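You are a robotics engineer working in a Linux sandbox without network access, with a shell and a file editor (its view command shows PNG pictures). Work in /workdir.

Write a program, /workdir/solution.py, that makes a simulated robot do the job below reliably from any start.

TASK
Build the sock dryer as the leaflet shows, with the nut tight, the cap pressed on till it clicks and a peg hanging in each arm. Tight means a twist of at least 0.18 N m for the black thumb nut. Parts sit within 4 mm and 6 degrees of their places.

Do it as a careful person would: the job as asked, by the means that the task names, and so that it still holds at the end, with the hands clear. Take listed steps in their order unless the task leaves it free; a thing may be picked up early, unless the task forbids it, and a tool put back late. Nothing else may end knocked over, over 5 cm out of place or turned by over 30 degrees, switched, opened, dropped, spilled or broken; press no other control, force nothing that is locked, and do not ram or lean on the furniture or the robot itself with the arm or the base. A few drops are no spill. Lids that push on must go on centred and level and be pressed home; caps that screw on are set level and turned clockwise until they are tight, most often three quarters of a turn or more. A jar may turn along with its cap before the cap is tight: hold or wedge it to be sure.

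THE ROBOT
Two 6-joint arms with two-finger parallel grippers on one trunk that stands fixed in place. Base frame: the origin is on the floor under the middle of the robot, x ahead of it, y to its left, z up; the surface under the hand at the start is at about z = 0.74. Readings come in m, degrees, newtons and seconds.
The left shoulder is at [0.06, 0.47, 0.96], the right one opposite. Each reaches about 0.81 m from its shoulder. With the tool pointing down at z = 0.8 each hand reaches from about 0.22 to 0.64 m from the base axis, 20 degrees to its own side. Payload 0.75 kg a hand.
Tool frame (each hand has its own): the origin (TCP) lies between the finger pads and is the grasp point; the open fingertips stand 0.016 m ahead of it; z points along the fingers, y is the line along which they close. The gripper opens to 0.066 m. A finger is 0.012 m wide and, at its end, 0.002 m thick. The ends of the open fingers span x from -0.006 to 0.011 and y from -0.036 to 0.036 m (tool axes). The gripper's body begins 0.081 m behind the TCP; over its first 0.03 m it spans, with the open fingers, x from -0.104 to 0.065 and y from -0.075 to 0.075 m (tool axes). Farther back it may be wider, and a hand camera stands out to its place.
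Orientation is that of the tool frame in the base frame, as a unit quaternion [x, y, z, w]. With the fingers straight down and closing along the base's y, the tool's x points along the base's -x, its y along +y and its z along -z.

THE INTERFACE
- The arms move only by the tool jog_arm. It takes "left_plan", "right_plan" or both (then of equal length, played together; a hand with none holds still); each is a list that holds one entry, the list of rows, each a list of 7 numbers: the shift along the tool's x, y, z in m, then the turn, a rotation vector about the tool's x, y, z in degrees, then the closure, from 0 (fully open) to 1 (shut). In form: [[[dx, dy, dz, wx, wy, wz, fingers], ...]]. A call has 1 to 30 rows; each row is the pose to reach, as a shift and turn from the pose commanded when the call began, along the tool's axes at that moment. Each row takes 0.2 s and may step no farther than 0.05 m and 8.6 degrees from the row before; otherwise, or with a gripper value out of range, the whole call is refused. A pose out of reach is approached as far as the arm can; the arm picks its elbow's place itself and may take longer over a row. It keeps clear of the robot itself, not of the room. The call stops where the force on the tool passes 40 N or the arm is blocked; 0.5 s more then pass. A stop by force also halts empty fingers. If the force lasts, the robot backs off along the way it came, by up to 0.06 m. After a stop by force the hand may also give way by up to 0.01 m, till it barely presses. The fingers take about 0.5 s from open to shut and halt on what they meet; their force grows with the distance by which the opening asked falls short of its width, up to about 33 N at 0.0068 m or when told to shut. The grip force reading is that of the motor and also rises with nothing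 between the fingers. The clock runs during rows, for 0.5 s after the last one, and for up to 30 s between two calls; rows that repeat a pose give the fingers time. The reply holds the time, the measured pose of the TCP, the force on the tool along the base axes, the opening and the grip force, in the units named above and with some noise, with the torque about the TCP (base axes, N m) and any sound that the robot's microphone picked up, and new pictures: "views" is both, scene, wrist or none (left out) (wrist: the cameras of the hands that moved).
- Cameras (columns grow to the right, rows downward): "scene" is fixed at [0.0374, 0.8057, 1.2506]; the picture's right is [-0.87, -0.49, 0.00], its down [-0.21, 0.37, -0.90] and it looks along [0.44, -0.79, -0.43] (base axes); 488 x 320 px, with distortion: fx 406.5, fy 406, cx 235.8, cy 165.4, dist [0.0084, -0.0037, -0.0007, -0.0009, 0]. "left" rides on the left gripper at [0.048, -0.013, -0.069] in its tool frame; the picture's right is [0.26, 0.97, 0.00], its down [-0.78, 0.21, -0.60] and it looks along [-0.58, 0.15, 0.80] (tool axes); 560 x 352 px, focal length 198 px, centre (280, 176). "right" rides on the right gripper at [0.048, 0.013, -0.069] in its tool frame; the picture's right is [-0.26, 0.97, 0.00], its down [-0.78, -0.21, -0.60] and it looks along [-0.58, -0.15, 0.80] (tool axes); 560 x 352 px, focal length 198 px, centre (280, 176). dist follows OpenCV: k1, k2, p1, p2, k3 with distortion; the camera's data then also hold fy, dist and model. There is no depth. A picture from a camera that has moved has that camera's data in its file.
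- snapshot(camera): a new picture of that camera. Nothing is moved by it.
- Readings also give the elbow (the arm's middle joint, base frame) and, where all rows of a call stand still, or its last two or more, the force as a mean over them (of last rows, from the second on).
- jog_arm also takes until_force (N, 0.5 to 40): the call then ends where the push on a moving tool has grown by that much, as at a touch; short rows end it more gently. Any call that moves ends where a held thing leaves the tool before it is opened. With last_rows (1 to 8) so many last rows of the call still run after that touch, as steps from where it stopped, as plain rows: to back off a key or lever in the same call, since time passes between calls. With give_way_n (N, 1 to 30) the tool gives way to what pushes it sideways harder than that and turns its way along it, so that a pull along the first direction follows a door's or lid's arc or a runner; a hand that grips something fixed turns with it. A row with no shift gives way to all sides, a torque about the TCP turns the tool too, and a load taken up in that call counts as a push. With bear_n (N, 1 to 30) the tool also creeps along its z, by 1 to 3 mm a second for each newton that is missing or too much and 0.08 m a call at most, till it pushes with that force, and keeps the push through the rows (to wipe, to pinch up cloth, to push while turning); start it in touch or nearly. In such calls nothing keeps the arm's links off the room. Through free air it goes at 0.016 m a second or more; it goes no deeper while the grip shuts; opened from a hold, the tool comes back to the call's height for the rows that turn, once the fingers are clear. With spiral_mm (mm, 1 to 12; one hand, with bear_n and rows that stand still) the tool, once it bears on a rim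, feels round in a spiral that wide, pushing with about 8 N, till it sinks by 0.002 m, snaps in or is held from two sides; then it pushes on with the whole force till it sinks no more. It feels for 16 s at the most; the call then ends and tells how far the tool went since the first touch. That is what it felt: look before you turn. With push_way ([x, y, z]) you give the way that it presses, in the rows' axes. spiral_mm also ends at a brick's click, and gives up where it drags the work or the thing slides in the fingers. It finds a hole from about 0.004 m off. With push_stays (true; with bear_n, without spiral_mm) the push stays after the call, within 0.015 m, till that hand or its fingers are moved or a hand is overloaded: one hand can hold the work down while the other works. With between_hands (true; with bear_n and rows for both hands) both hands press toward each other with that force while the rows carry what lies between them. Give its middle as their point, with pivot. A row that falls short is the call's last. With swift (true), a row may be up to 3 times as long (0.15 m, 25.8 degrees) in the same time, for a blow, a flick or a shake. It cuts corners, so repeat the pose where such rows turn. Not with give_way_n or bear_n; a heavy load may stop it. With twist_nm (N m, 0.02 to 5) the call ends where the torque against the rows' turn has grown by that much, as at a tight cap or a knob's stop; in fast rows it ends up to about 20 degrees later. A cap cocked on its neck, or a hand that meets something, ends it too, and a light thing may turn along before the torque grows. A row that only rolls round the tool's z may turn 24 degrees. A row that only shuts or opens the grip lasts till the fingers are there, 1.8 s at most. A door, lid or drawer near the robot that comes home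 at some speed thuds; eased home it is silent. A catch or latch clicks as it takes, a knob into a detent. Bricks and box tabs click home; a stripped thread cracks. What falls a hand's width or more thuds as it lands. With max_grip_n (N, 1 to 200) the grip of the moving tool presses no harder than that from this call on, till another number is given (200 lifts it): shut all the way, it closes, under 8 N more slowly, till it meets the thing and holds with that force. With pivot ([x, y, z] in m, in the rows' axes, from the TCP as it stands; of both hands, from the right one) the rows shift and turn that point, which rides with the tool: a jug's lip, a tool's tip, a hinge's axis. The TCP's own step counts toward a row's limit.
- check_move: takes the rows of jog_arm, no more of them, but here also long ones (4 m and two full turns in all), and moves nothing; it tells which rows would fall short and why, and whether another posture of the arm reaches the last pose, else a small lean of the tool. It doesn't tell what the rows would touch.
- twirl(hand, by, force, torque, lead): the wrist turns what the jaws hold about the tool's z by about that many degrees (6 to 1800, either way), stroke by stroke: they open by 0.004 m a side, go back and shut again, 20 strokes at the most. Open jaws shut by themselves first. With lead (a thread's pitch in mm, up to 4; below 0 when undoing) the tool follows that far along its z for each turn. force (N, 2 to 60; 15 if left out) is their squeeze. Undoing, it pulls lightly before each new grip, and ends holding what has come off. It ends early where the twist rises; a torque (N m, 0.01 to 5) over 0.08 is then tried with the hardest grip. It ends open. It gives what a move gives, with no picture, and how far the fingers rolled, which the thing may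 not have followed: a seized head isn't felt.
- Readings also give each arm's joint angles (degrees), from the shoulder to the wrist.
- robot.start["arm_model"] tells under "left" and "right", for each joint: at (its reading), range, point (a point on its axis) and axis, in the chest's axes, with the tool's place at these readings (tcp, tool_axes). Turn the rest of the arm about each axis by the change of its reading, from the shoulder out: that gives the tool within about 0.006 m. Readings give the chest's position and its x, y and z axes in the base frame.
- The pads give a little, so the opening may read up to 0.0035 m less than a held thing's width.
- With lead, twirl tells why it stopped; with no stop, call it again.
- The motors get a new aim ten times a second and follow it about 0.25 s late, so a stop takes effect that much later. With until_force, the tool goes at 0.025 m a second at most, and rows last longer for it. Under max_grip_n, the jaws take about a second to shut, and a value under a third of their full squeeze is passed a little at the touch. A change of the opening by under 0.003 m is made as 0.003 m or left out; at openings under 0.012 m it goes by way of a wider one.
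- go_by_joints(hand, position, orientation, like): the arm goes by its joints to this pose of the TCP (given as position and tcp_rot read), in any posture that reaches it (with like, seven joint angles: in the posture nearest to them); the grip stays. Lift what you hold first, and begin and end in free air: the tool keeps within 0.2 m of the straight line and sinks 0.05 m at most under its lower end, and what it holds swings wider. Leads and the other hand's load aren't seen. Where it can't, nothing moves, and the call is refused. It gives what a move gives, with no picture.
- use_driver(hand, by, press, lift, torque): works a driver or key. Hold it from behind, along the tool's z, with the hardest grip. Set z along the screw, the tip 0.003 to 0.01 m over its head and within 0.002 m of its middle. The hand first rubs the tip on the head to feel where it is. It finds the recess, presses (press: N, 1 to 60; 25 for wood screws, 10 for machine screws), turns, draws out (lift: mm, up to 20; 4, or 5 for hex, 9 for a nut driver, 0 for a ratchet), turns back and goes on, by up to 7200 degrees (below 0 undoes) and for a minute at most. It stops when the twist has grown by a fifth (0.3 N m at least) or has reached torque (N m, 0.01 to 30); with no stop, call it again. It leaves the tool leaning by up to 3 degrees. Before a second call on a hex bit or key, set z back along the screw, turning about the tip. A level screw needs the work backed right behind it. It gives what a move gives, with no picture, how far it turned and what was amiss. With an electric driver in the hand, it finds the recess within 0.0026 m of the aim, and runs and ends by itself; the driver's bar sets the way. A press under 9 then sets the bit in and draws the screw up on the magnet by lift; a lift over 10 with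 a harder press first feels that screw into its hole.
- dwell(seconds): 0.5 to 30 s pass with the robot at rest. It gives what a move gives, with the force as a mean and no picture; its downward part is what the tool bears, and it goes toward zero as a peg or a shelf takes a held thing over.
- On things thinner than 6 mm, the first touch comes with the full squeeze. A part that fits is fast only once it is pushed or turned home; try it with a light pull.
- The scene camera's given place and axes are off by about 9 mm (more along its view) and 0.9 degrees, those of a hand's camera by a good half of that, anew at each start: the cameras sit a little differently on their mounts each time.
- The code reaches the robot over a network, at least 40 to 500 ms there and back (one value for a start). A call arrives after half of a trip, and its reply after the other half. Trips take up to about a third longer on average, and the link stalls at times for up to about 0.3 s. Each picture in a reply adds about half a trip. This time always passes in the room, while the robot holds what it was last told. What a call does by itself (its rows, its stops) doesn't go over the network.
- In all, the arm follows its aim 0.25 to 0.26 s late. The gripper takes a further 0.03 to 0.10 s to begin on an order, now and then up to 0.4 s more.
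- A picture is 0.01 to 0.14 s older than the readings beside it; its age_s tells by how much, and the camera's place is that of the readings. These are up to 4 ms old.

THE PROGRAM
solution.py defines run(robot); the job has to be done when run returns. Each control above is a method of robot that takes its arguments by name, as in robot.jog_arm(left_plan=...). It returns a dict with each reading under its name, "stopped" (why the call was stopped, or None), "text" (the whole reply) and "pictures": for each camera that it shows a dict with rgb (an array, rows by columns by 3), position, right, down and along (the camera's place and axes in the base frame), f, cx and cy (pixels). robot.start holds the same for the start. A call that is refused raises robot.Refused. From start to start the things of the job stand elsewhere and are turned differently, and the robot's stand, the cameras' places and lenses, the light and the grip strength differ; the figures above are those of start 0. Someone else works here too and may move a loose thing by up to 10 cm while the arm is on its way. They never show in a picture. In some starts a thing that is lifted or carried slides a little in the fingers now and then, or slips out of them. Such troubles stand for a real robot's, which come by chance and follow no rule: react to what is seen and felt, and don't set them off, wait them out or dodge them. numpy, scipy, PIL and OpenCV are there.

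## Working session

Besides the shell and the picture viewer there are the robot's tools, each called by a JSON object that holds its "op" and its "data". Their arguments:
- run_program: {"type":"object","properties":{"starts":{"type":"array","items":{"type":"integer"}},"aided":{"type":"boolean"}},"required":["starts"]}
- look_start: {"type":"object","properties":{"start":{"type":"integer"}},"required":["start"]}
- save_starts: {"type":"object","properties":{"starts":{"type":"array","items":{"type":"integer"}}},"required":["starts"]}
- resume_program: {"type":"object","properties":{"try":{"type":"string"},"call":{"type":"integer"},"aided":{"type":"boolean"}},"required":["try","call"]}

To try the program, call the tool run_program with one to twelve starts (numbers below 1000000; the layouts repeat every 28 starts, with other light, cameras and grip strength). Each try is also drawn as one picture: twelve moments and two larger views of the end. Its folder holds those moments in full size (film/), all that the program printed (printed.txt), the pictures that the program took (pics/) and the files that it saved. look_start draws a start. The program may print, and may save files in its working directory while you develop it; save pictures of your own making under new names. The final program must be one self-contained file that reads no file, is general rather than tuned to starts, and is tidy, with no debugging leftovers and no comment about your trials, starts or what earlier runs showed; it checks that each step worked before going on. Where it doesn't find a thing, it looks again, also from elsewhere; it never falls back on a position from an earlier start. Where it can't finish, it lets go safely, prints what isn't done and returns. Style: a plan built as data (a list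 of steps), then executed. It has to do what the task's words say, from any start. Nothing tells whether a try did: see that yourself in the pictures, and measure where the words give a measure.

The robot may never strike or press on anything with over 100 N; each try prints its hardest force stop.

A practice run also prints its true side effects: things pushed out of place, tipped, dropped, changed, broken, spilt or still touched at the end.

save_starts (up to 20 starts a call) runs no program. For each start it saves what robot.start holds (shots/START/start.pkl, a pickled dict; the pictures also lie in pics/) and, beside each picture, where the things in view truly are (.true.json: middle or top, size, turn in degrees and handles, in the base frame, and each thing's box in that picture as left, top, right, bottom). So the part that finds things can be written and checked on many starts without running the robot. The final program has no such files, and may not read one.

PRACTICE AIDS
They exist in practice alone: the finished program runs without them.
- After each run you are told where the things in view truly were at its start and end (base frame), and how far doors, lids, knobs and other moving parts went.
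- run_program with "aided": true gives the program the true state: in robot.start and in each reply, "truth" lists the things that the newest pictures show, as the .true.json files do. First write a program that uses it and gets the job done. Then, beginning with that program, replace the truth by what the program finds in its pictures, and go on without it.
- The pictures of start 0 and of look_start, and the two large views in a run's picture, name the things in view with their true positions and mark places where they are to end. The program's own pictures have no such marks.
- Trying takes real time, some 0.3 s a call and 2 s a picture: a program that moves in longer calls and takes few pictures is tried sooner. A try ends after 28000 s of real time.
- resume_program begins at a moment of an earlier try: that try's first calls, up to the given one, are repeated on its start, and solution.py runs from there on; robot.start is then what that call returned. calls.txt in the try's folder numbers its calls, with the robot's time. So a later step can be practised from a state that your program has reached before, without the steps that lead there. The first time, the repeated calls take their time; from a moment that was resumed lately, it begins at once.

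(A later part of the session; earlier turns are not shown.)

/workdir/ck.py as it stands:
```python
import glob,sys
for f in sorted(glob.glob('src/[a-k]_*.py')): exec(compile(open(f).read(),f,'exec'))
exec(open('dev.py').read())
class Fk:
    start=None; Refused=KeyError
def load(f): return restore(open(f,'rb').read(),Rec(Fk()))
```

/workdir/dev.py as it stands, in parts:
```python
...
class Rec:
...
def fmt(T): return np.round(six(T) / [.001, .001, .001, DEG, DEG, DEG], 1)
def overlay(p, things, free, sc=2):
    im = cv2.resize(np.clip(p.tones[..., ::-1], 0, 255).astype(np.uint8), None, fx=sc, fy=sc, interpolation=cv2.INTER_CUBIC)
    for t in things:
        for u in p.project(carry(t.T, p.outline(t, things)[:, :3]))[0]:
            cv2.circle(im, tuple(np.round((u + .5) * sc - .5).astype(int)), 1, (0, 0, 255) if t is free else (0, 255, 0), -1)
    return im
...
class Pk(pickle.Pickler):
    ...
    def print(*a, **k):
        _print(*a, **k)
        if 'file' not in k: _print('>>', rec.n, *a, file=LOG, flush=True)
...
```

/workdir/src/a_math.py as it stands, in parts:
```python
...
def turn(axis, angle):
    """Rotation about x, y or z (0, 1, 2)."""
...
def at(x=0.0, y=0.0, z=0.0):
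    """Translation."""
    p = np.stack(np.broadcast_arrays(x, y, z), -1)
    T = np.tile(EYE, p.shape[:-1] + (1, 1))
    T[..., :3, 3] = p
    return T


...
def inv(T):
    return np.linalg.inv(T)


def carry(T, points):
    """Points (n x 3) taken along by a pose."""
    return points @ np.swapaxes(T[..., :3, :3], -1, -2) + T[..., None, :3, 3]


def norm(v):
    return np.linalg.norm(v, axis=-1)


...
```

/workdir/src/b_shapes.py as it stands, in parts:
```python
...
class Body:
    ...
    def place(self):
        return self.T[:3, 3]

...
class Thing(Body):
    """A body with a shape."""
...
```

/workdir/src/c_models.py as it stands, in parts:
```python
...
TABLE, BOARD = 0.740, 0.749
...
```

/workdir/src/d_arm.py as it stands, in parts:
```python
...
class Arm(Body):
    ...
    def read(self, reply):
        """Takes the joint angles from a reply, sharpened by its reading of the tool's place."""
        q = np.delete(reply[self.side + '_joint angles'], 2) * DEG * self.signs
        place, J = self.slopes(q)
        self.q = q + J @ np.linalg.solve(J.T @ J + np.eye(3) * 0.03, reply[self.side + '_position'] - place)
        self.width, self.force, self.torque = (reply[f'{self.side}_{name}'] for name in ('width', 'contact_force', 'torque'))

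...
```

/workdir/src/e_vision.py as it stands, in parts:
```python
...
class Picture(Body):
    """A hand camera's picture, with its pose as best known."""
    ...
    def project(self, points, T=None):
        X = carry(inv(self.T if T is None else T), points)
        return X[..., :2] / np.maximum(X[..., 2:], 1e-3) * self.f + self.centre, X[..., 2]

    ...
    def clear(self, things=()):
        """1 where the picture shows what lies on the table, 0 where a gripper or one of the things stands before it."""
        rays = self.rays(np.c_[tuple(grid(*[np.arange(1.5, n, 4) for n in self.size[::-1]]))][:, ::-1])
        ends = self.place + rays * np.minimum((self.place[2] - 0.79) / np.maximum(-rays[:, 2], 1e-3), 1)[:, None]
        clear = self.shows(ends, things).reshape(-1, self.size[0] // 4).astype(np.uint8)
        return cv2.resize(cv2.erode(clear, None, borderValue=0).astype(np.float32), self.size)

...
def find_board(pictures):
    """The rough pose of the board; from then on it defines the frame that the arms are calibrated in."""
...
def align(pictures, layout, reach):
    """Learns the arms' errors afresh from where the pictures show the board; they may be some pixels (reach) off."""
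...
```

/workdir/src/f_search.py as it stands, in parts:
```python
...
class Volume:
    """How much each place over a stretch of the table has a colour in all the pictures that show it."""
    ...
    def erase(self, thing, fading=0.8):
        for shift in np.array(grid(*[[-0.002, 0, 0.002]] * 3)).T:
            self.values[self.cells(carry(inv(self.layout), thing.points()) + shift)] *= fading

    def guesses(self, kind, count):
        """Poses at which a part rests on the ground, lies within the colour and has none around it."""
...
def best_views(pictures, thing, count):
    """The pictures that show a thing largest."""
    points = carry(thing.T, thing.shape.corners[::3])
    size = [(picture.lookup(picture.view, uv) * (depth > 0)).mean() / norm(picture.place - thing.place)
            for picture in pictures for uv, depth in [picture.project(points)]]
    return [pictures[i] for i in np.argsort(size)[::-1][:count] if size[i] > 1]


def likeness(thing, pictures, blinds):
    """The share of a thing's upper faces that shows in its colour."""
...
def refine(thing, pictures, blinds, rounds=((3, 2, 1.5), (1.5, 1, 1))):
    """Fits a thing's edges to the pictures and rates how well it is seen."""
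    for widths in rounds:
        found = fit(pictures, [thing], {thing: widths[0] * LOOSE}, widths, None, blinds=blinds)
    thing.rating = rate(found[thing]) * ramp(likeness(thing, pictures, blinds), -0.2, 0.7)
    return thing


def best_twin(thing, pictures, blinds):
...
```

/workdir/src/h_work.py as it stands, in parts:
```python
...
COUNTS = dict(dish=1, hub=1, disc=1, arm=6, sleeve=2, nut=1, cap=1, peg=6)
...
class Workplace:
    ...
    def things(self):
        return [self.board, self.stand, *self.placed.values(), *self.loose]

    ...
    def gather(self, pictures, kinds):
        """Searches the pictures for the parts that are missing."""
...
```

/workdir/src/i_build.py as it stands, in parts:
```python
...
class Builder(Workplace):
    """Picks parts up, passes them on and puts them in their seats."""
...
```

```bash
cd /workdir; grep -v "wind\|   sight\|   take" runs/026_start4/trace.txt | cut -c1-170 | head -90; grep -v "wind\|   sight\|   take\|from_hand\|pick" runs/026_start17/trace.txt | cut -c1-170 | head -50
```

```text
   gather 82 24 dish:0.95 hub:0.97 disc:0.96 arm:0.90 arm:0.87 arm:0.87 arm:0.84 arm:0.82 sleeve:0.81 sleeve:0.80 nut:0.95 cap:0.92 missing ['arm']
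   gather 82 24 missing ['arm']
CK 00 call 82 t 159 20:35:49
   pick 4.7s left w 0.0254 part [0.356 0.27  0.771] pad [0.    0.    0.008] z [ 0.16  0.75 -0.64] q [-55.  44.  93.  32.  85.  28.]
   from_hand 0.1s left (0, (array([-59.,  57.,  61.,  56.,  27., 109.]), np.float64(0.79)))
   rub 109 0.4 [  0.6  -0.8 201.8] [  0.    0.5 198.1]
   lower 141 True [  0.9   0.4 204.3] [ 0.6 -0.8  1.3]
   accept True [ 0.9 -0.6  0.6] 0.3 0.9
CK 01 call 150 t 309 20:37:12
   pick 2.6s left w 0.026 part [0.45 0.25 0.77] pad [-0. -0. -0.] z [ 0.72 -0.49 -0.5 ] q [-31.  34. 138.  -0. -52.   1.]
   from_hand 0.0s left (0, (array([-62.,  56.,  60.,  75.,  38., -95.]), np.float64(0.832)))
   lower 214 True [  0.4  -0.1 165. ] [-0.2 -0.1 -0.5]
   accept True [-0.2 -0.   0.2] 0.8 0.81
CK 02 call 223 t 430 20:38:25
   pick 0.8s left w 0.026 part [0.68  0.08  0.761] pad [ 0.    -0.     0.014] z [ 0.53 -0.57 -0.63] q [-28.  64.  51. -38.  20.  49.]
   from_hand 0.1s left (0, (array([-56.,  46.,  62.,  28.,  26., -35.]), np.float64(0.874)))
   rub 253 0.4 [  0.2  -0.1 117.3] [  0.5  -0.2 115.1]
   rub 259 0.4 [  1.3   0.1 103.9] [  0.8   0.7 101.9]
   lower 281 True [ -0.5   0.2 121. ] [ 0.4 -2.4  1. ]
   accept True [ 0.3 -0.1  0.9] 0.6 0.81
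CK 03 call 290 t 550 20:39:34
   pick 3.8s right w 0.058 part [ 0.378 -0.243  0.762] pad [ 0.  0. -0.] z [-0.34 -0.07 -0.94] q [30. 42. 86.  5. 74. 14.]
   from_hand 0.0s right (0, (array([  46.,   35.,   68.,  -12.,   62., -143.]), np.float64(0.907)))
   lower 340 True [ 0.3 -0.3 80.6] [-0.4 -0.2  1.5]
   accept True [0.1 0.6 1.1] 0.4 0.89
CK 04 call 348 t 653 20:40:42
   pick 9.1s left w 0.0092 part [0.541 0.091 0.768] pad [-0.04 -0.    0.01] z [ 0.71 -0.05 -0.7 ] q [-53.  45.  89.  70.  38.  73.]
   from_hand 0.2s left (np.int64(1), (array([0.015, 0.   , 0.01 ]), np.float64(0.0129)))
   from_hand 0.0s right (0, (array([ 24.,  61.,  55., -80., -69., -25.]), np.float64(0.915)))
   rub 397 0.4 [ 0.8  0.7 18.7] [ 0.8 -0.3 17.9]
   rub 399 1.2 [ 0.8 -0.3 17.9] [ 0.2 -0.3 16.1]
   lower 406 True [ 0.2  0.3 21. ] [0.6 0.5 1.8]
   accept True [-0.7 -0.6  0.9] 2.1 0.83
CK 05 call 415 t 809 20:42:44
   pick 5.4s left w 0.0092 part [0.551 0.229 0.768] pad [-0.04 -0.    0.01] z [ 0.26 -0.02 -0.96] q [-32.  35.  94.  13.  39. -40.]
   from_hand 0.2s left (np.int64(1), (array([0.015, 0.   , 0.01 ]), np.float64(0.0129)))
   from_hand 0.0s right (0, (array([ 22.,  41.,  96., -50., -57., -55.]), np.float64(0.916)))
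   lower 469 True [-0.3  0.3 21.7] [0.  0.  0.1]
   accept True [-0.3  0.2  1. ] 3.5 0.83
CK 06 call 478 t 936 20:44:12
   pick 0.1s left w 0.0092 part [0.672 0.182 0.748] pad [-0.02 -0.    0.01] z [ 0.23 -0.78 -0.58] q [-14.  67.  51. -66.  49. 101.]
   from_hand 0.0s left (0, (array([-40.,  45.,  56., -41.,  54.,  67.]), np.float64(0.915)))
   rub 516 0.4 [ 1.  -0.9  9.8] [ 0.6 -0.3  5.6]
   lower 520 True [-0.3  0.1 22.6] [ 1.  -0.4  2.1]
   accept True [ 0.  -0.9  1.4] 3.0 0.78
CK 07 call 529 t 1031 20:45:18
   pick 6.6s left w 0.0092 part [0.547 0.183 0.768] pad [-0.04  0.    0.01] z [ 0.71 -0.06 -0.7 ] q [-45.  36. 108.  91.  31.  55.]
   from_hand 0.3s left (np.int64(1), (array([0.015, 0.   , 0.01 ]), np.float64(0.0129)))
   from_hand 0.0s right (0, (array([ 53.,  34., 114.,  57., -68.,  66.]), np.float64(0.915)))
   lower 588 True [-0.1  0.3 21.8] [-0.6  0.4  1. ]
   accept True [0.  1.1 1.3] 2.7 0.83
CK 08 call 597 t 1161 20:46:49
   pick 3.0s left w 0.0092 part [0.554 0.275 0.768] pad [-0.04 -0.    0.01] z [ 0.26 -0.01 -0.96] q [-27.  32. 100.  13.  37. -35.]
   from_hand 0.1s left (np.int64(1), (array([0.015, 0.   , 0.01 ]), np.float64(0.0129)))
   from_hand 0.0s right (0, (array([ 47.,  28., 119., -13., -51., -80.]), np.float64(0.916)))
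   lower 651 True [ 0.5 -0.8 21.2] [-0.2  0.9  1. ]
   accept True [1.  0.2 1.4] 2.6 0.8
CK 09 call 660 t 1287 20:48:11
   gather 705 14 missing ['arm']
   gather 741 25 missing ['arm']
>> 741 arm 6: no arm can be taken
   gather 785 14 missing ['arm']
   gather 820 25 missing ['arm']
>> 820 arm 6: no arm can be taken
   gather 864 14 missing ['arm']
   gather 899 25 missing ['arm']
>> 899 arm 6: no arm can be taken
   gather 943 14 missing ['arm']
   gather 978 25 missing ['arm']
>> 978 arm 6: no arm can be taken
   gather 1023 14 missing ['arm']
   gather 1058 25 missing ['arm']
>> 1058 arm 6: no arm can be taken
   gather 1102 14 missing ['arm']
   gather 1138 25 missing ['arm']
>> 1138 arm 6: no arm can be taken
   gather 1183 14 missing ['arm']
   gather 1218 25 missing ['arm']
>> 1218 arm 6: no arm can be taken
   gather 1262 14 missing ['arm']
   gather 1297 25 missing ['arm']
>> 1297 arm 6: no arm can be taken
CK 10 call 1297 t 2658 21:03:39
>> 1297 FAILED 10 arm 6
   gather 83 24 dish:0.85 hub:0.97 disc:0.80 arm:0.88 arm:0.84 arm:0.83 arm:0.82 arm:0.89 arm:0.75 sleeve:0.82 nut:0.86 cap:0.76 missing ['sleeve']
   gather 83 24 sleeve:0.83 missing []
CK 00 call 83 t 134 20:35:45
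   rub 111 0.4 [  0.7  -0.7 191.6] [  0.2  -0.6 188.1]
   rub 113 0.4 [  1.5  -0.6 189.5] [ -0.9  -1.4 183.9]
   rub 115 0.4 [  2.2  -0.5 185. ] [ -0.2   0.5 177.7]
   rub 117 0.4 [  0.2  -0.9 178.3] [  0.   -0.8 173.1]
   rub 121 0.4 [  0.9  -0.3 161.1] [  1.8   1.8 156. ]
   rub 123 0.4 [  1.2  -1.8 159. ] [ -0.4  -0.6 156.6]
   rub 125 0.4 [  1.6  -0.6 156.2] [  0.7   0.3 151.5]
   rub 127 0.4 [  0.3  -0.8 151.7] [ -0.7   0.4 144.7]
   lower 143 True [ -0.4  -0.2 206.7] [ 1.  -1.   1.2]
   accept True [0.3 0.3 0.1] 0.2 0.82
CK 01 call 152 t 289 20:37:19
   lower 199 True [ -0.4   0.2 163.3] [0.4 0.1 1.4]
   accept True [ 0.3 -0.2  0.7] 0.8 0.89
CK 02 call 208 t 370 20:38:11
   rub 263 0.4 [ 0.5  0.  71. ] [ 0.4  0.1 68.7]
   lower 276 True [ -0.2   0.2 122.3] [-0.9 -0.9  0.7]
   accept True [-0.2 -0.1  0.4] 0.7 0.8
CK 03 call 285 t 474 20:39:15
   lower 331 True [-0.6 -0.1 80.2] [ 0.1 -0.4  1.2]
   accept True [-0.  -0.4  0.8] 0.1 0.94
CK 04 call 339 t 551 20:40:05
   lower 394 True [ 0.   1.2 22. ] [-0.7 -0.4 -0.4]
   accept True [-0.3 -1.2  1.5] 4.5 0.77
CK 05 call 403 t 648 20:41:21
   lower 480 True [-0.1 -0.3 22.6] [0.1 0.5 0.4]
   accept True [-1.2  0.8  1.8] 5.4 0.78
CK 06 call 489 t 766 20:42:41
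   lower 546 True [ 0.2 -0.8 20. ] [ 0.2 -0.3  1.2]
   accept True [0.2 0.  0.6] 2.4 0.85
CK 07 call 555 t 876 20:43:54
   lower 603 True [-0.3  0.3 21.4] [ 0.2 -0.3  0.3]
   accept True [2.  1.4 1.5] 5.9 0.87
CK 08 call 612 t 959 20:44:48
   lower 668 True [ 1.3 -0.1 24.5] [-0.2  0.7  0.8]
   accept False [ 2.1  0.4 -2. ] 9.1 0.19
>> 677 arm 5: the arm is not seen in its seat
   accept False [1.5 1.4 9.7] 5.5 0.14
   gather 704 4 missing ['arm']
>> 704 arm 5: no arm can be taken
>> 704 arm 5: no arm can be taken
>> 704 arm 5: no arm can be taken
>> 704 arm 5: no arm can be taken
>> 704 arm 5: no arm can be taken
>> 704 arm 5: no arm can be taken
>> 704 arm 5: no arm can be taken
CK 09 call 704 t 1108 20:46:19
>> 704 FAILED 9 arm 5
```

```bash
cd /workdir; export OMP_NUM_THREADS=1 OPENBLAS_NUM_THREADS=1; cat > lg.py <<'E'
import pickle,sys,glob,numpy as np
run=glob.glob(f'runs/{sys.argv[1]}')[0]
log,start=pickle.load(open(run+'/log.pkl','rb'))
a,b=int(sys.argv[2]),int(sys.argv[3]); names=sys.argv[4:]
for n,name,kw,r in log:
    if a<=n<=b:
        side='left' if 'left_plan' in kw or kw.get('hand')=='left' or kw.get('camera')=='left' else 'right'
        rows=len(kw.get(side+'_plan',[[]])[0])
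        if name in('jog_arm','go_by_joints'): print(n,side[0],rows,r['time_s'],r[side+'_position'],'F',r[side+'_contact_force'],'w',r[side+'_width'],'q',np.round(np.delete(r[side+'_joint angles'],2)).astype(int).tolist(),r['stopped'] or '',[r[k] for k in r if 'sound' in k] or '')
        else: print(n,name,side[0] if name=='snapshot' else '',[r[k] for k in r if 'sound' in k] or '')
        t=[(t['name'],t['centre'],t['yaw'],t['tilt']) for t in r.get('truth',[]) if any(x in t['name'] for x in names)]
        if t and (name=='snapshot' or 'all' in names): print('     ',t)
E
python3 lg.py 026_start0 1344 1368 tip; python3 - <<'E'
import pickle
log,start=pickle.load(open('/workdir/runs/026_start0/log.pkl','rb'))
print([ (n,t['centre']) for n,name,kw,r in log if n>1352 for t in r.get('truth',[]) if 'tip' in t['name']][:10])
print(log[1352][3]['text'])
print({k for l in log for k in l[3]})
E
```

```text
1344 snapshot r 
1345 r 1 2294.0 [0.4853, -0.2541, 0.8064] F [0.0, -0.5, 1.6] w 0.0329 q [14, 30, 119, -75, -34, 39]  
1346 r 5 2295.6 [0.494, -0.241, 0.7866] F [-1.3, -1.0, 1.7] w 0.0329 q [15, 35, 116, -70, -35, 35]  
1347 r 2 2296.6 [0.4932, -0.2393, 0.7866] F [-0.5, -0.1, 0.5] w 0.0329 q [15, 35, 116, -70, -35, 35]  
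1348 r 5 2298.2 [0.5026, -0.2267, 0.7682] F [-1.8, -2.1, 1.2] w 0.0329 q [17, 39, 113, -68, -35, 34]  
1349 r 2 2299.2 [0.502, -0.2257, 0.7677] F [1.2, 0.2, -1.3] w 0.0329 q [17, 39, 113, -68, -35, 34]  
1350 r 1 2300.2 [0.5016, -0.2256, 0.7675] F [0.3, -0.6, -0.3] w 0.0166 q [17, 39, 113, -68, -35, 34]  
1351 dwell  
1352 r 9 2303.8 [0.5017, -0.2245, 0.8277] F [3.2, 0.5, -2.0] w 0.0166 q [17, 29, 114, -80, -32, 48]  
1353 r 23 2306.9 [0.5508, -0.2541, 0.9421] F [-0.2, 0.3, -1.1] w 0.0 q [13, 19, 114, -67, -34, 70] stopped in row 7 (right hand): the held thing left the tool; the commanded pose is now the measured one 
1354 r 0 2307.8 [0.5506, -0.2536, 0.9421] F [-0.3, -0.3, -0.6] w 0.0 q [13, 19, 114, -67, -34, 71]  
1355 r 1 2308.8 [0.5504, -0.2526, 0.942] F [-1.0, 0.3, 0.1] w 0.0118 q [13, 19, 114, -67, -34, 71]  
1356 r 17 2312.9 [0.5947, -0.2622, 0.876] F [-3.2, -0.5, -0.6] w 0.0118 q [22, 31, 87, -2, 32, 86]  
1357 r 1 2314.3 [0.5955, -0.2616, 0.8759] F [-0.4, 0.0, 0.2] w 0.0659 q [22, 31, 86, -2, 32, 86]  
1358 dwell  
1359 snapshot r 
1360 r 11 2318.6 [0.4877, -0.2409, 0.861] F [-2.4, 0.1, 1.0] w 0.0659 q [14, 31, 92, 43, 60, 73]  
1361 dwell  
1362 snapshot r 
1363 r 4 2321.4 [0.5005, -0.3078, 0.8569] F [-2.9, -1.1, 0.8] w 0.0659 q [6, 36, 83, 36, 75, 71]  
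1364 dwell  
1365 snapshot r 
1366 r 12 2325.8 [0.5203, -0.3027, 0.8678] F [3.2, 0.7, -0.8] w 0.0659 q [19, 27, 90, 2, 53, 69]  
1367 dwell  
1368 snapshot r 
[]
time_s: 2306.9
left_position: [0.3055, 0.3478, 1.0704]
left_tcp_rot: [-0.002, 0.999, -0.034, -0.018]
left_contact_force: [0.6, -0.4, -0.4]
left_torque: [0.02, 0.0, 0.0]
left_width: 0.0659
left_grip_force: 0.1
left_joint angles: [23.3, -15.9, 0.0, 105.0, 4.4, 91.2, 23.5]
left_elbow: [0.037, 0.4801, 1.265]
right_position: [0.5508, -0.2541, 0.9421]
right_tcp_rot: [-0.179, 0.817, 0.31, 0.452]
right_contact_force: [-0.2, 0.3, -1.1]
right_torque: [-0.07, -0.03, -0.01]
right_width: 0.0
right_grip_force: 25.6
right_joint angles: [12.7, 18.8, 0.0, 113.6, -67.1, -33.8, 69.9]
right_elbow: [0.2089, -0.436, 1.2252]
right joints allow a turn about the tool's z of: [100.0, -240.0]
chest position: [-0.0001, -0.0, 0.9599]
chest axes: [[1.0, 0.0, 0.0], [0.0, 1.0, 0.0], [0.0, 0.0, 1.0]]
heard: thud
stopped in row 7 (right hand): the held thing left the tool; the commanded pose is now the measured one
{'heard', 'chest axes', 'left_mean force', 'left_tcp_rot', 'stopped in row 7 (right hand)', 'pictures', "left joints allow a turn about the tool's z of", 'time_s', 'left_contact_force', "right joints allow a turn about the tool's z of", 'truth', 'left_torque', 'right_tcp_rot', 'left_joint angles', 'right_torque', 'left_position', 'right_elbow', 'text', 'left_grip_force', 'left_width', 'right hand out of reach, approached as far as the arm can', 'right_position', 'right_contact_force', 'right_width', 'stopped', 'left_elbow', 'left hand out of reach, approached as far as the arm can', 'taken', 'right_mean force', 'right_grip_force', 'right_joint angles', 'chest position'}
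```

```bash
cd /workdir; export OMP_NUM_THREADS=1 OPENBLAS_NUM_THREADS=1; sed -i "s/if 'sound' in k/if 'heard' in k/g" lg.py dev.py; python3 - <<'E'
import pickle
for s in (0,4,17):
    log,start=pickle.load(open(f'/workdir/runs/026_start{s}/log.pkl','rb'))
    print(s,[(n,r['heard']) for n,name,kw,r in log if 'heard' in r])
    print(sorted({t['name'] for n,name,kw,r in log for t in r.get('truth',[])}))
    if s==0:
        print([(n,t['centre']) for n,name,kw,r in log if n>1300 for t in r.get('truth',[]) if 'tip' in t['name'] or 'cap' in t['name']][-10:])
E
ls runs/026_start0 | grep -v "^o0\|^o1\|^ck_"; ls runs/026_start0/pics | wc -l; ls runs/026_start0/film; cat > pv.py <<'E'
import pickle,sys,glob,cv2,numpy as np
run=glob.glob(f'runs/{sys.argv[1]}')[0]
log,start=pickle.load(open(run+'/log.pkl','rb'))
sc,cols=1,2; want=[]
for a in sys.argv[2:]:
    if a.startswith('s='): sc=float(a[2:])
    elif a.startswith('c='): cols=int(a[2:])
    else: lo,_,hi=a.partition('-'); want+=range(int(lo),int(hi or lo)+1)
ims=[]
for n,name,kw,r in log:
    if n in want:
        for c,p in r.get('pictures',{}).items():
            t=cv2.resize(cv2.imdecode(p['rgb'],1)[...,::-1],(int(560*sc),int(352*sc)),interpolation=cv2.INTER_CUBIC if sc>1 else cv2.INTER_AREA).copy(); cv2.putText(t,f'{n}{c[0]}',(5,20),0,.6,(0,255,255),2); ims.append(t)
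ims+=[0*ims[0]]*(-len(ims)%cols)
cv2.imwrite('v/a.png',np.vstack([np.hstack(ims[i:i+cols]) for i in range(0,len(ims),cols)]))
E
python3 pv.py 026_start0 1344-1368 c=3
```

```text
0 [(1353, 'thud')]
['dryer arm', 'dryer hub', 'hanging peg', 'mast sleeve', 'peg dish']
[]
4 []
['clamp disc', 'dryer arm', 'dryer hub', 'hanging peg', 'mast sleeve', 'peg dish']
17 []
['black thumb nut', 'clamp disc', 'dryer arm', 'dryer hub', 'hanging peg', 'mast cap', 'mast sleeve', 'peg dish']
calls.txt
film
film.png
log.pkl
pics
printed.txt
solution.py
trace.txt
694
00_0s.png
01_58s.png
02_184s.png
03_290s.png
04_447s.png
05_690s.png
06_1074s.png
07_1325s.png
08_1629s.png
09_2009s.png
10_2749s.png
11_3156s.png
```

View /workdir/v/a.png

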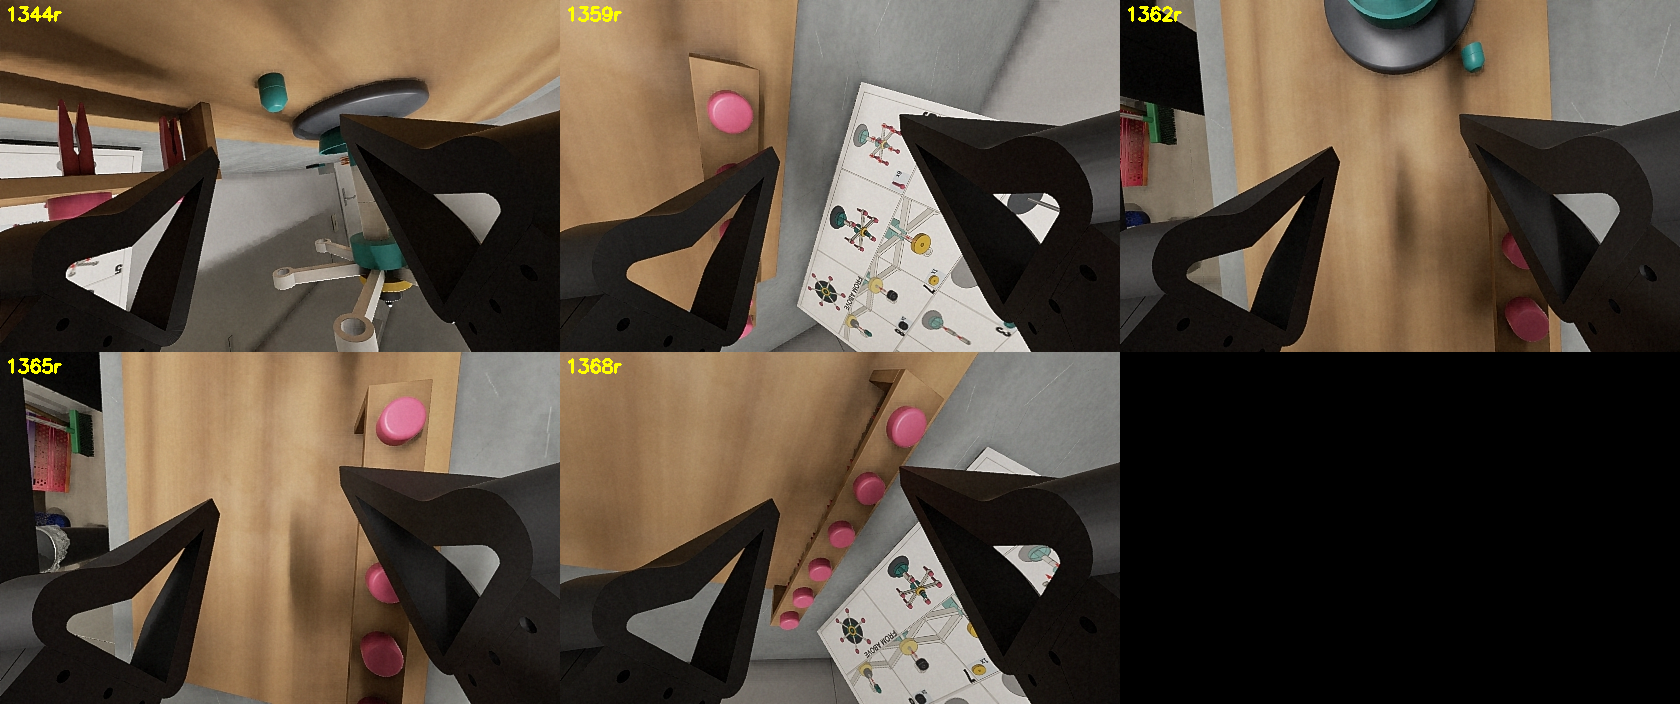

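```bash
cd /workdir; export OMP_NUM_THREADS=1 OPENBLAS_NUM_THREADS=1; python3 lg.py 026_start17 655 677 | cut -c1-200; python3 - <<'E'
import pickle
log,start=pickle.load(open(f'/workdir/runs/026_start17/log.pkl','rb'))
for n,name,kw,r in log:
    if 645<n<705:
        t=[(t['centre'],t['yaw'],t['tilt']) for t in r.get('truth',[]) if 'arm' in t['name'] and t['centre'][0]<.5]
        if t and (name=='snapshot' or 668<n<678): print(n,t)
E
python3 pv.py 026_start17 654 670 671 676 677 687 c=3
```

```text
655 r 2 1028.5 [0.4433, -0.0357, 0.9403] F [-0.2, 1.5, -2.0] w 0.0129 q [41, 32, 111, -29, -55, -73]  
656 r 2 1029.5 [0.4444, -0.036, 0.9394] F [-0.1, -1.0, -1.2] w 0.0129 q [41, 32, 111, -29, -54, -72]  
657 r 2 1030.5 [0.443, -0.0366, 0.9412] F [2.1, 1.7, -2.4] w 0.0129 q [41, 31, 111, -29, -54, -73]  
658 r 2 1031.4 [0.4447, -0.0365, 0.9436] F [-1.8, -1.0, 0.8] w 0.0129 q [40, 32, 111, -29, -55, -73]  
659 r 4 1032.8 [0.4435, -0.0357, 0.9373] F [-0.1, -0.1, 0.6] w 0.0129 q [41, 32, 111, -29, -56, -73]  
660 r 2 1033.8 [0.4432, -0.0359, 0.9344] F [-0.8, 0.2, 0.7] w 0.0129 q [41, 33, 111, -29, -56, -73]  
661 r 3 1035.0 [0.4426, -0.0358, 0.9307] F [0.4, 0.3, 0.9] w 0.0129 q [41, 33, 111, -29, -56, -73]  
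662 r 3 1036.2 [0.4436, -0.0364, 0.928] F [-1.5, -1.2, 1.3] w 0.0129 q [41, 34, 111, -28, -57, -74]  
663 r 2 1037.1 [0.4429, -0.0358, 0.9253] F [-1.9, -0.7, 0.7] w 0.0129 q [41, 34, 111, -29, -57, -74]  
664 r 2 1038.1 [0.4446, -0.0367, 0.9239] F [-1.4, -0.8, 1.1] w 0.0129 q [41, 34, 111, -28, -57, -74]  
665 r 3 1039.3 [0.4433, -0.036, 0.9223] F [-1.0, -0.5, 1.0] w 0.0129 q [41, 35, 111, -28, -57, -74]  
666 r 2 1040.3 [0.4427, -0.0357, 0.9206] F [-1.1, 0.7, 1.1] w 0.0129 q [41, 35, 111, -28, -57, -74]  
667 r 2 1041.3 [0.4428, -0.0356, 0.9204] F [-1.1, -1.1, 0.2] w 0.0129 q [41, 35, 111, -28, -57, -74]  
668 r 2 1042.3 [0.4428, -0.0356, 0.9201] F [-0.1, 1.4, -1.1] w 0.0129 q [41, 35, 111, -28, -57, -74]  
669 dwell  
670 snapshot r 
671 snapshot l 
672 r 1 1044.8 [0.4431, -0.0359, 0.9196] F [0.8, -0.3, -1.9] w 0.022 q [41, 35, 111, -28, -57, -74]  
673 r 8 1047.0 [0.4189, -0.0796, 0.9203] F [1.3, 1.5, -2.0] w 0.022 q [38, 30, 122, -30, -64, -76]  
674 r 1 1048.1 [0.4188, -0.0796, 0.9206] F [1.4, 1.5, -1.5] w 0.0658 q [38, 30, 122, -30, -64, -76]  
675 dwell  
676 snapshot r 
677 snapshot l 
646 [([0.475, -0.045, 0.966], 152.0, 179)]
647 [([0.475, -0.045, 0.966], 152.0, 179)]
653 [([0.475, -0.046, 0.957], 150.0, 178)]
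654 [([0.475, -0.046, 0.957], 150.0, 178)]
669 [([0.476, -0.046, 0.936], 151.0, 179)]
670 [([0.476, -0.046, 0.936], 151.0, 179)]
671 [([0.476, -0.046, 0.936], 151.0, 179)]
672 [([0.475, -0.046, 0.934], 151.0, 177)]
673 [([0.46, -0.058, 0.899], -174.0, 117)]
674 [([0.443, -0.019, 0.758], 92.0, 90)]
675 [([0.443, -0.019, 0.758], 92.0, 90)]
676 [([0.443, -0.019, 0.758], 92.0, 90)]
677 [([0.443, -0.019, 0.758], 92.0, 90)]
683 [([0.443, -0.019, 0.758], 92.0, 90)]
687 [([0.443, -0.019, 0.758], 92.0, 90)]
692 [([0.443, -0.019, 0.758], 92.0, 90)]
695 [([0.443, -0.019, 0.758], 92.0, 90)]
698 [([0.443, -0.019, 0.758], 92.0, 90)]
704 [([0.443, -0.019, 0.758], 92.0, 90)]
```

View /workdir/v/a.png

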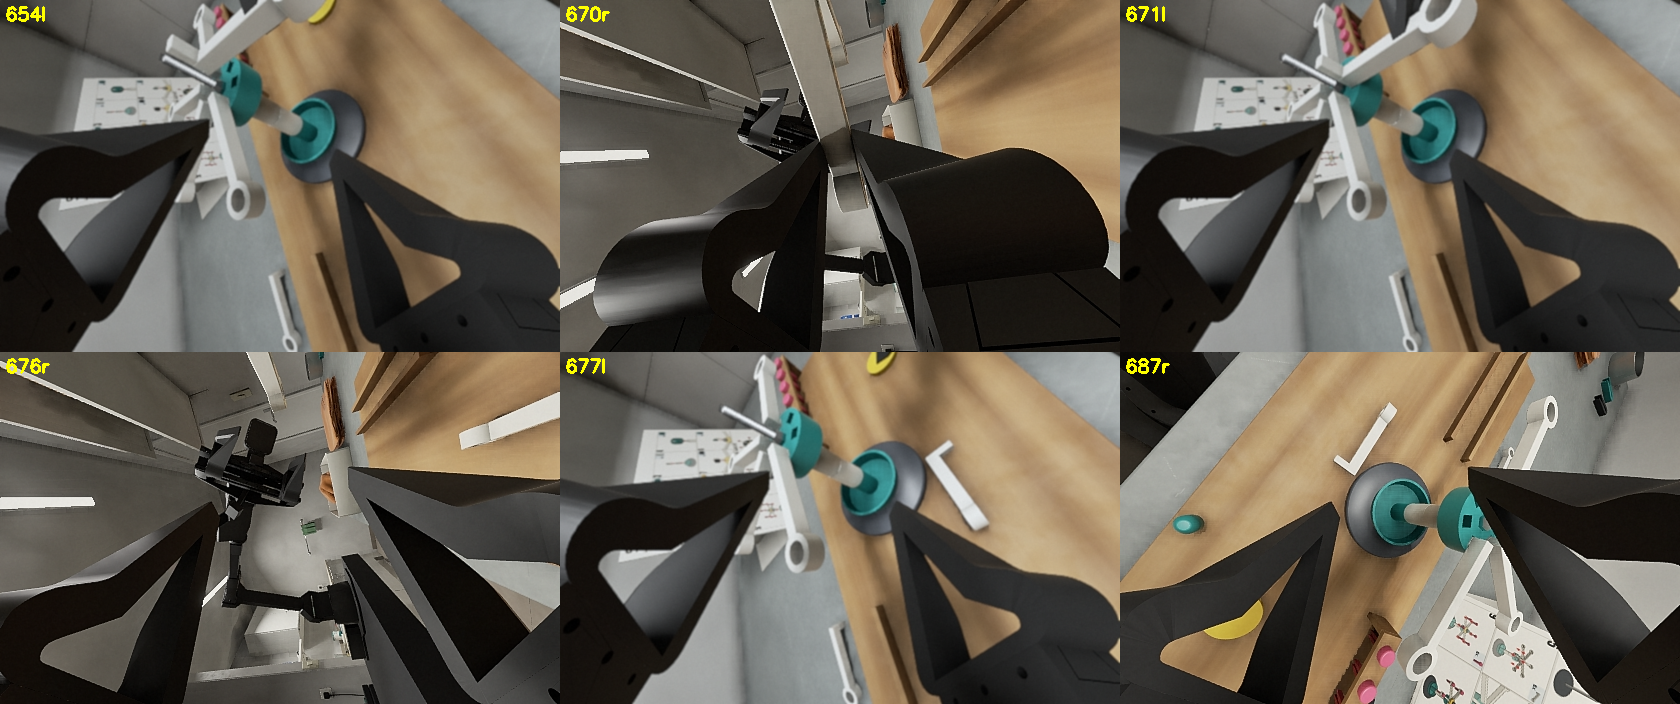

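```bash
cd /workdir; export OMP_NUM_THREADS=1 OPENBLAS_NUM_THREADS=1; python3 - <<'E'
import pickle
log,start=pickle.load(open(f'/workdir/runs/026_start4/log.pkl','rb'))
for n,name,kw,r in log:
    if n<83 or 660<n<706:
        t=[(t['centre'],t['yaw'],t['tilt']) for t in r.get('truth',[]) if 'arm' in t['name'] and t['centre'][1]>.33]
        if t and (name=='snapshot'): print(n,t,end='; ')
E
python3 pv.py 026_start4 36-62 c=3
```

```text
8 [([0.49, 0.363, 0.754], -30.0, 90)]; 11 [([0.49, 0.363, 0.754], -30.0, 90)]; 14 [([0.49, 0.363, 0.754], -30.0, 90)]; 18 [([0.49, 0.363, 0.754], -30.0, 90)]; 21 [([0.49, 0.363, 0.754], -30.0, 90)]; 25 [([0.49, 0.363, 0.754], -30.0, 90)]; 28 [([0.49, 0.363, 0.754], -30.0, 90)]; 31 [([0.49, 0.363, 0.754], -30.0, 90)]; 35 [([0.49, 0.363, 0.754], -30.0, 90)]; 38 [([0.49, 0.363, 0.754], -30.0, 90)]; 42 [([0.49, 0.363, 0.754], -30.0, 90)]; 45 [([0.49, 0.363, 0.754], -30.0, 90)]; 48 [([0.49, 0.363, 0.754], -30.0, 90)]; 51 [([0.49, 0.363, 0.754], -30.0, 90)]; 54 [([0.49, 0.363, 0.754], -30.0, 90)]; 57 [([0.49, 0.363, 0.754], -30.0, 90)]; 60 [([0.49, 0.363, 0.754], -30.0, 90)]; 63 [([0.49, 0.363, 0.754], -30.0, 90)]; 67 [([0.49, 0.363, 0.754], -30.0, 90)]; 70 [([0.49, 0.363, 0.754], -30.0, 90)]; 73 [([0.49, 0.363, 0.754], -30.0, 90)]; 76 [([0.49, 0.363, 0.754], -30.0, 90)]; 79 [([0.49, 0.363, 0.754], -30.0, 90)]; 82 [([0.49, 0.363, 0.754], -30.0, 90)]; 665 [([0.49, 0.363, 0.754], -30.0, 90)]; 668 [([0.49, 0.363, 0.754], -30.0, 90)]; 671 [([0.49, 0.363, 0.754], -30.0, 90)]; 674 [([0.49, 0.363, 0.754], -30.0, 90)]; 677 [([0.49, 0.363, 0.754], -30.0, 90)]; 680 [([0.49, 0.363, 0.754], -30.0, 90)]; 683 [([0.49, 0.363, 0.754], -30.0, 90)]; 686 [([0.49, 0.363, 0.754], -30.0, 90)]; 690 [([0.49, 0.363, 0.754], -30.0, 90)]; 693 [([0.49, 0.363, 0.754], -30.0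, 90)]; 696 [([0.49, 0.363, 0.754], -30.0, 90)]; 699 [([0.49, 0.363, 0.754], -30.0, 90)]; 702 [([0.49, 0.363, 0.754], -30.0, 90)]; 705 [([0.49, 0.363, 0.754], -30.0, 90)]; 
```

View /workdir/v/a.png

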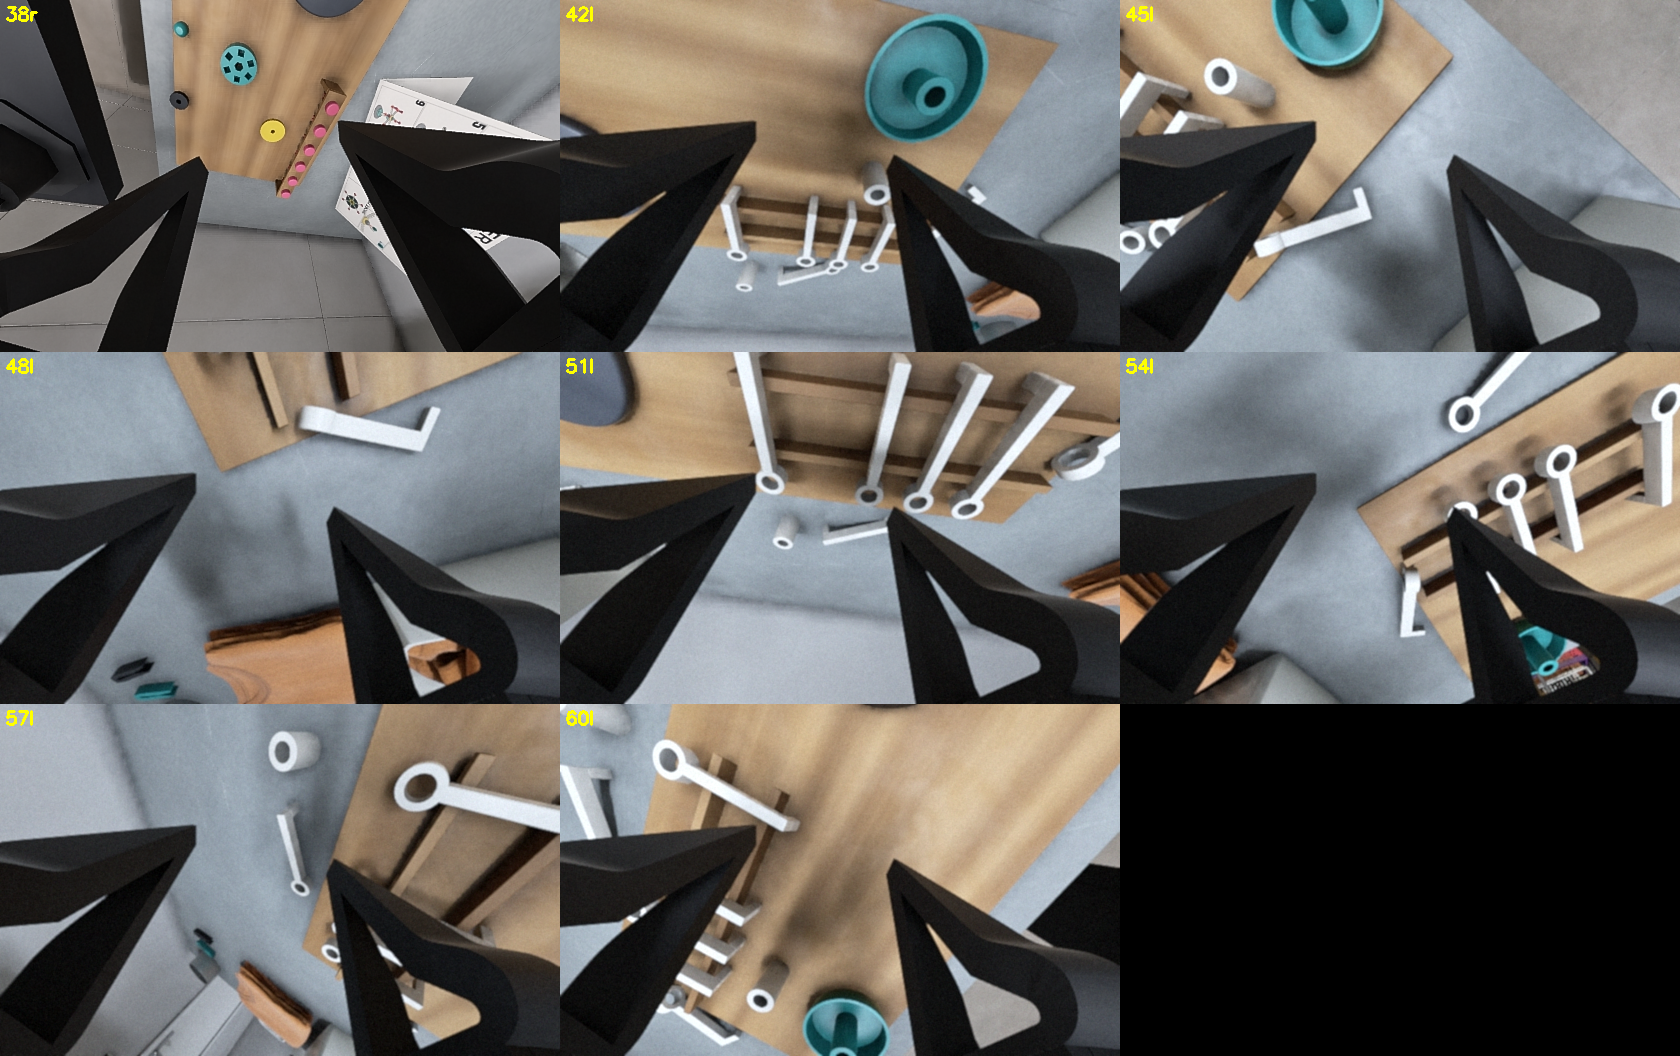

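```bash
cd /workdir; export OMP_NUM_THREADS=1 OPENBLAS_NUM_THREADS=1; cat off.py | head -40; ls -d runs/011* runs/012*| tr '\n' ' '; ls runs/011_start7 | head; du -sh runs; df -h /workdir | tail -1
```

```text
import glob,pickle,time,sys,json
for f in sorted(glob.glob('src/[a-k]_*.py')): exec(compile(open(f).read(),f,'exec'))
np.set_printoptions(precision=3,suppress=True,linewidth=220)
class Fake:
    Refused=KeyError
    def __init__(s,st): s.start=st
def survey(run):
    L,st=pickle.load(open(f'runs/{run}/log.pkl','rb')); rb=Fake(st); A={s:Arm(rb,s) for s in ('left','right')}; P=[]; truth={}; A['left'].other,A['right'].other=A['right'],A['left']
    for r in L:
        for a in A.values(): a.read(r)
        for s in r.get('pictures',{}):
            p=Picture(A[s],r['pictures'][s]); p.tag=r['tag']; P.append(p)
        for t in r.get('truth',[]): truth[(t['name'],*[round(c/.004) for c in t['centre']])]=t
    T=[]
    for t in truth.values():
        if not any(u['name']==t['name'] and norm(np.array(u['centre'])-t['centre'])<.004 for u in T): T.append(t)
    pegs=[t['centre'] for t in T if t['name']=='hanging peg']
    return A,P,T,at(pegs[0][0]-.076,max(p[1] for p in pegs)+.175)
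RUNS=sorted(f.split('/')[1] for f in glob.glob('runs/01[12]_*/log.pkl'))
def draw(p,things,sc=2,hands=False,gamma=1.):
    im=cv2.resize((255*(p.rgb[...,::-1]/255.)**gamma).astype(np.uint8),None,fx=sc,fy=sc,interpolation=cv2.INTER_CUBIC)
    def dots(P,c):
        uv,z=p.project(P)
        for u in uv[z>.005]:
            if abs(u).max()<3000: cv2.circle(im,tuple(np.round((u+.5)*sc-.5).astype(int)),1 if sc>1.9 else 0,c,-1)
    for t in things: dots(carry(t.T,p.outline(t,things)[:,:3]),(0,255,0) if t.kind in('board','mast') else (0,0,255))
    if hands:
        for t in p.arm.hand(p.q,p.width)[1:]+p.other.hand(p.other_q,p.other_width):
            c=carry(p.T@inv(p.arm.camera(p.q))@t.T if t.T[:3,3].tolist() and norm(t.T[:3,3]-p.T[:3,3])<.11 else t.T,t.shape.corners).reshape(-1,2,4,3)
            for b in c:
                for i in range(4):
                    for u,v in ((b[0,i],b[1,i]),(b[0,i],b[0,i-1]),(b[1,i],b[1,i-1])): dots(np.linspace(u,v,40),(255,255,0))
    return im
def sheet(ims,cols,out='v/a.png'):
    ims=list(ims)+[0*ims[0]]*(-len(ims)%cols); cv2.imwrite(out,np.vstack([np.hstack(ims[i:i+cols]) for i in range(0,len(ims),cols)]))
KIND={'peg dish':'dish','mast sleeve':'sleeve','dryer hub':'hub','dryer arm':'arm','hanging peg':'peg'}
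def kind_of(t):
    return KIND.get(t['name']) or ('disc' if t['size'][0]>.05 else 'nut' if t['size'][0]>.03 else 'cap')
def true_things(T,lay,L):
    out=[]
runs/011_start0 runs/011_start19 runs/011_start20 runs/011_start22 runs/011_start26 runs/011_start7 runs/012_start10 runs/012_start11 runs/012_start13 runs/012_start16 runs/012_start22 runs/012_start23 runs/012_start25 runs/012_start26 runs/012_start27 runs/012_start7 calls.txt
film
film.png
pics
printed.txt
solution.py
1.3G	runs
/dev/vda        252G  2.8G   79G   4% /
```

```bash
cd /workdir; export OMP_NUM_THREADS=1 OPENBLAS_NUM_THREADS=1; cat > off.py <<'E'
from ck import *
KIND={'peg dish':'dish','mast sleeve':'sleeve','dryer hub':'hub','dryer arm':'arm','hanging peg':'peg','clamp disc':'disc','black thumb nut':'nut','mast cap':'cap'}
def logged(run):
    run=glob.glob(f'runs/{run}')[0]
    log,Fk.start=pickle.load(open(run+'/log.pkl','rb'))
    return run,log
def pictures_of(b,log,lo,hi):
    out=[]
    for n,name,kw,r in log:
        if n>hi: break
        if 'left_position' in r and n>=lo-3:
            for a in b.arms: a.read(r)
        if n>=lo:
            for c,p in r.get('pictures',{}).items():
                q=Picture(b.arms[c=='right'],{**p,'rgb':cv2.imdecode(p['rgb'],1)}); q.n=n; q.truth=r.get('truth',[]); out.append(q)
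    return out
def truth_of(pictures):
    T=[]
    for p in pictures[::-1]:
        for t in p.truth:
            if not any(u['name']==t['name'] and norm(np.array(u['centre'])-t['centre'])<.006 for u in T): T.append(t)
    return T
def surveyed(run):
    run,log=logged(run); b=Builder(Rec(Fk())); n=pickle_n(run,'00'); P=pictures_of(b,log,1,n)
    first=P[:-14]
    b.layout=find_board(first); align(first,b.layout,40)
    b.board,b.stand=Thing('board',b.layout),Thing('mast',b.layout)
    b.loose=[Thing('peg', b.layout @ at(0.0755, -0.175 - 0.047 * k, 0.789) @ turn(2, np.pi / 2)) for k in range(6)]
    align(P,b.layout,7)
    return b,P
def pickle_n(run,k): return load(f'{run}/ck_{k}.pkl').robot.n
def shift_of(b,T):
    pegs=[t['centre'] for t in T if t['name']=='hanging peg']
    return b.layout[:3,3]-[pegs[0][0]-.076,max(p[1] for p in pegs)+.175,0]
def sheet(ims,cols,out='v/a.png'):
    ims=list(ims)+[0*ims[0]]*(-len(ims)%cols); cv2.imwrite(out,np.vstack([np.hstack(ims[i:i+cols]) for i in range(0,len(ims),cols)]))
def crop(p,thing,things=(),half=70,sc=3):
    im=overlay(p,[thing],thing,sc); u=np.clip(p.project(thing.place[None])[0][0],half,p.size-half).astype(int)*sc
    return im[u[1]-half*sc:u[1]+half*sc,u[0]-half*sc:u[0]+half*sc]
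E
cat > t28.py <<'E'
from off import *
b,P=surveyed('026_start4'); T=truth_of(P); d=shift_of(b,T); print(d, fmt(b.layout))
b.gather(P,COUNTS)
for t in b.loose[6:]: print(t.kind,round(t.rating,2),fmt(inv(b.layout)@t.T))
for p in P: p.view=p.clear(b.things())
V=Volume(P,'white',b.layout,np.array([-0.25, -0.55, TABLE - 0.002]), np.array([0.32, 0.6, 0.81]))
for t in b.things()[1:]: V.erase(t)
cv2.imwrite('v/b.png',cv2.resize((255*np.hstack([V.values[:,:,k] for k in (4,8,12)])[:,:]).astype(np.uint8).T,None,fx=1,fy=1) if 0 else (255*np.vstack([V.values[:,:,k] for k in (4,8,12)])).astype(np.uint8))
for k in range(2):
  for G in V.guesses('arm',5):
    v=best_views(P,Thing('arm',G),5); t=refine(Thing('arm',G),v,b.things()); u=best_twin(t,v,b.things())
    print(fmt(inv(b.layout)@G),round(t.rating,2),round(u.rating,2),np.round(u.T[2,:3],2),np.round(carry(inv(b.layout),u.place[None]),3),round(likeness(u,v,b.things()),2))
E
python3 t28.py
```

```text
[-0.005 -0.     0.   ] [480. -80.   0.   0.   0.  -4.]
   gather 0 24 dish:0.95 hub:0.97 disc:0.96 arm:0.91 arm:0.88 arm:0.87 arm:0.84 arm:0.83 sleeve:0.82 sleeve:0.81 nut:0.94 cap:0.90 missing ['arm']
dish 0.95 [-147.8  339.6  770.9   -0.4    0.1 -177.3]
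hub 0.97 [ -90.4 -170.2  761.4    0.4   -0.2  150.8]
disc 0.96 [   2.9 -280.4  753.1    0.1    0.3  146. ]
arm 0.91 [ 49.  175.2 767.8  -0.1  -0.2   0.1]
arm 0.88 [ 49.  267.1 768.1  -0.3  -0.1  -0. ]
arm 0.87 [ 48.8 359.2 768.1   0.4  -0.3  -0.1]
arm 0.84 [ 48.9 313.1 768.1  -0.1  -0.1  -0.2]
arm 0.83 [173.1 274.7 747.8  -9.6   6.1 108.9]
sleeve 0.82 [ -52.9  326.8  770.4   -0.    -0.  -156.7]
sleeve 0.81 [189.5 173.6 761.3  -0.   -1.2  14.3]
nut 0.94 [-183.8 -263.5  756.5   -0.2    0.3   -3.2]
cap 0.9 [-180.4 -150.4  759.1   -0.6   -0.2  130.6]
[  3.1 442.1 759.8 -98.4  19.8 -36.7] 0.42 0.42 [ 0.2  -0.98 -0.02] [[0.003 0.442 0.756]] 0.99
[ 13.2 457.6 757.7  80.6 -28.3 -18.5] 0.58 0.63 [ 0.17 -0.98  0.05] [[0.004 0.442 0.755]] 0.98
[  4.8 447.3 762.9  38.3 170.3  18.7] 0.22 0.22 [-0.04  0.17 -0.98] [[0.005 0.449 0.761]] 0.84
[  0.9 443.1 758.9  15.6 100.9 110.8] 0.43 0.43 [-0.26  0.96  0.07] [[0.002 0.443 0.756]] 0.93
[  13.3  458.6  760.6  -41.3 -110.2  120.7] 0.37 0.37 [-0.27 -0.96 -0.09] [[0.012 0.459 0.758]] 0.88
[  2.7 442.6 758.3 -90.6  13.6 -32.5] 0.59 0.59 [ 0.18 -0.98  0.04] [[0.004 0.442 0.755]] 0.98
[ 10.5 459.7 760.2 106.6 -35.   -8.8] 0.38 0.38 [ 0.18  0.97 -0.18] [[0.013 0.459 0.758]] 0.91
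[  4.1 440.9 759.7  14.5 106.3 107. ] 0.4 0.4 [-0.26  0.96  0.09] [[0.003 0.442 0.757]] 0.92
[   9.1  459.2  759.9  -44.5 -106.5  118.5] 0.4 0.4 [-0.24 -0.97 -0.08] [[0.011 0.46  0.756]] 0.9
[ -5.5 455.2 749.6 -15.8  18.5 149.3] 0.23 0.23 [-0.23  0.21  0.95] [[-0.005  0.454  0.75 ]] 0.79
```

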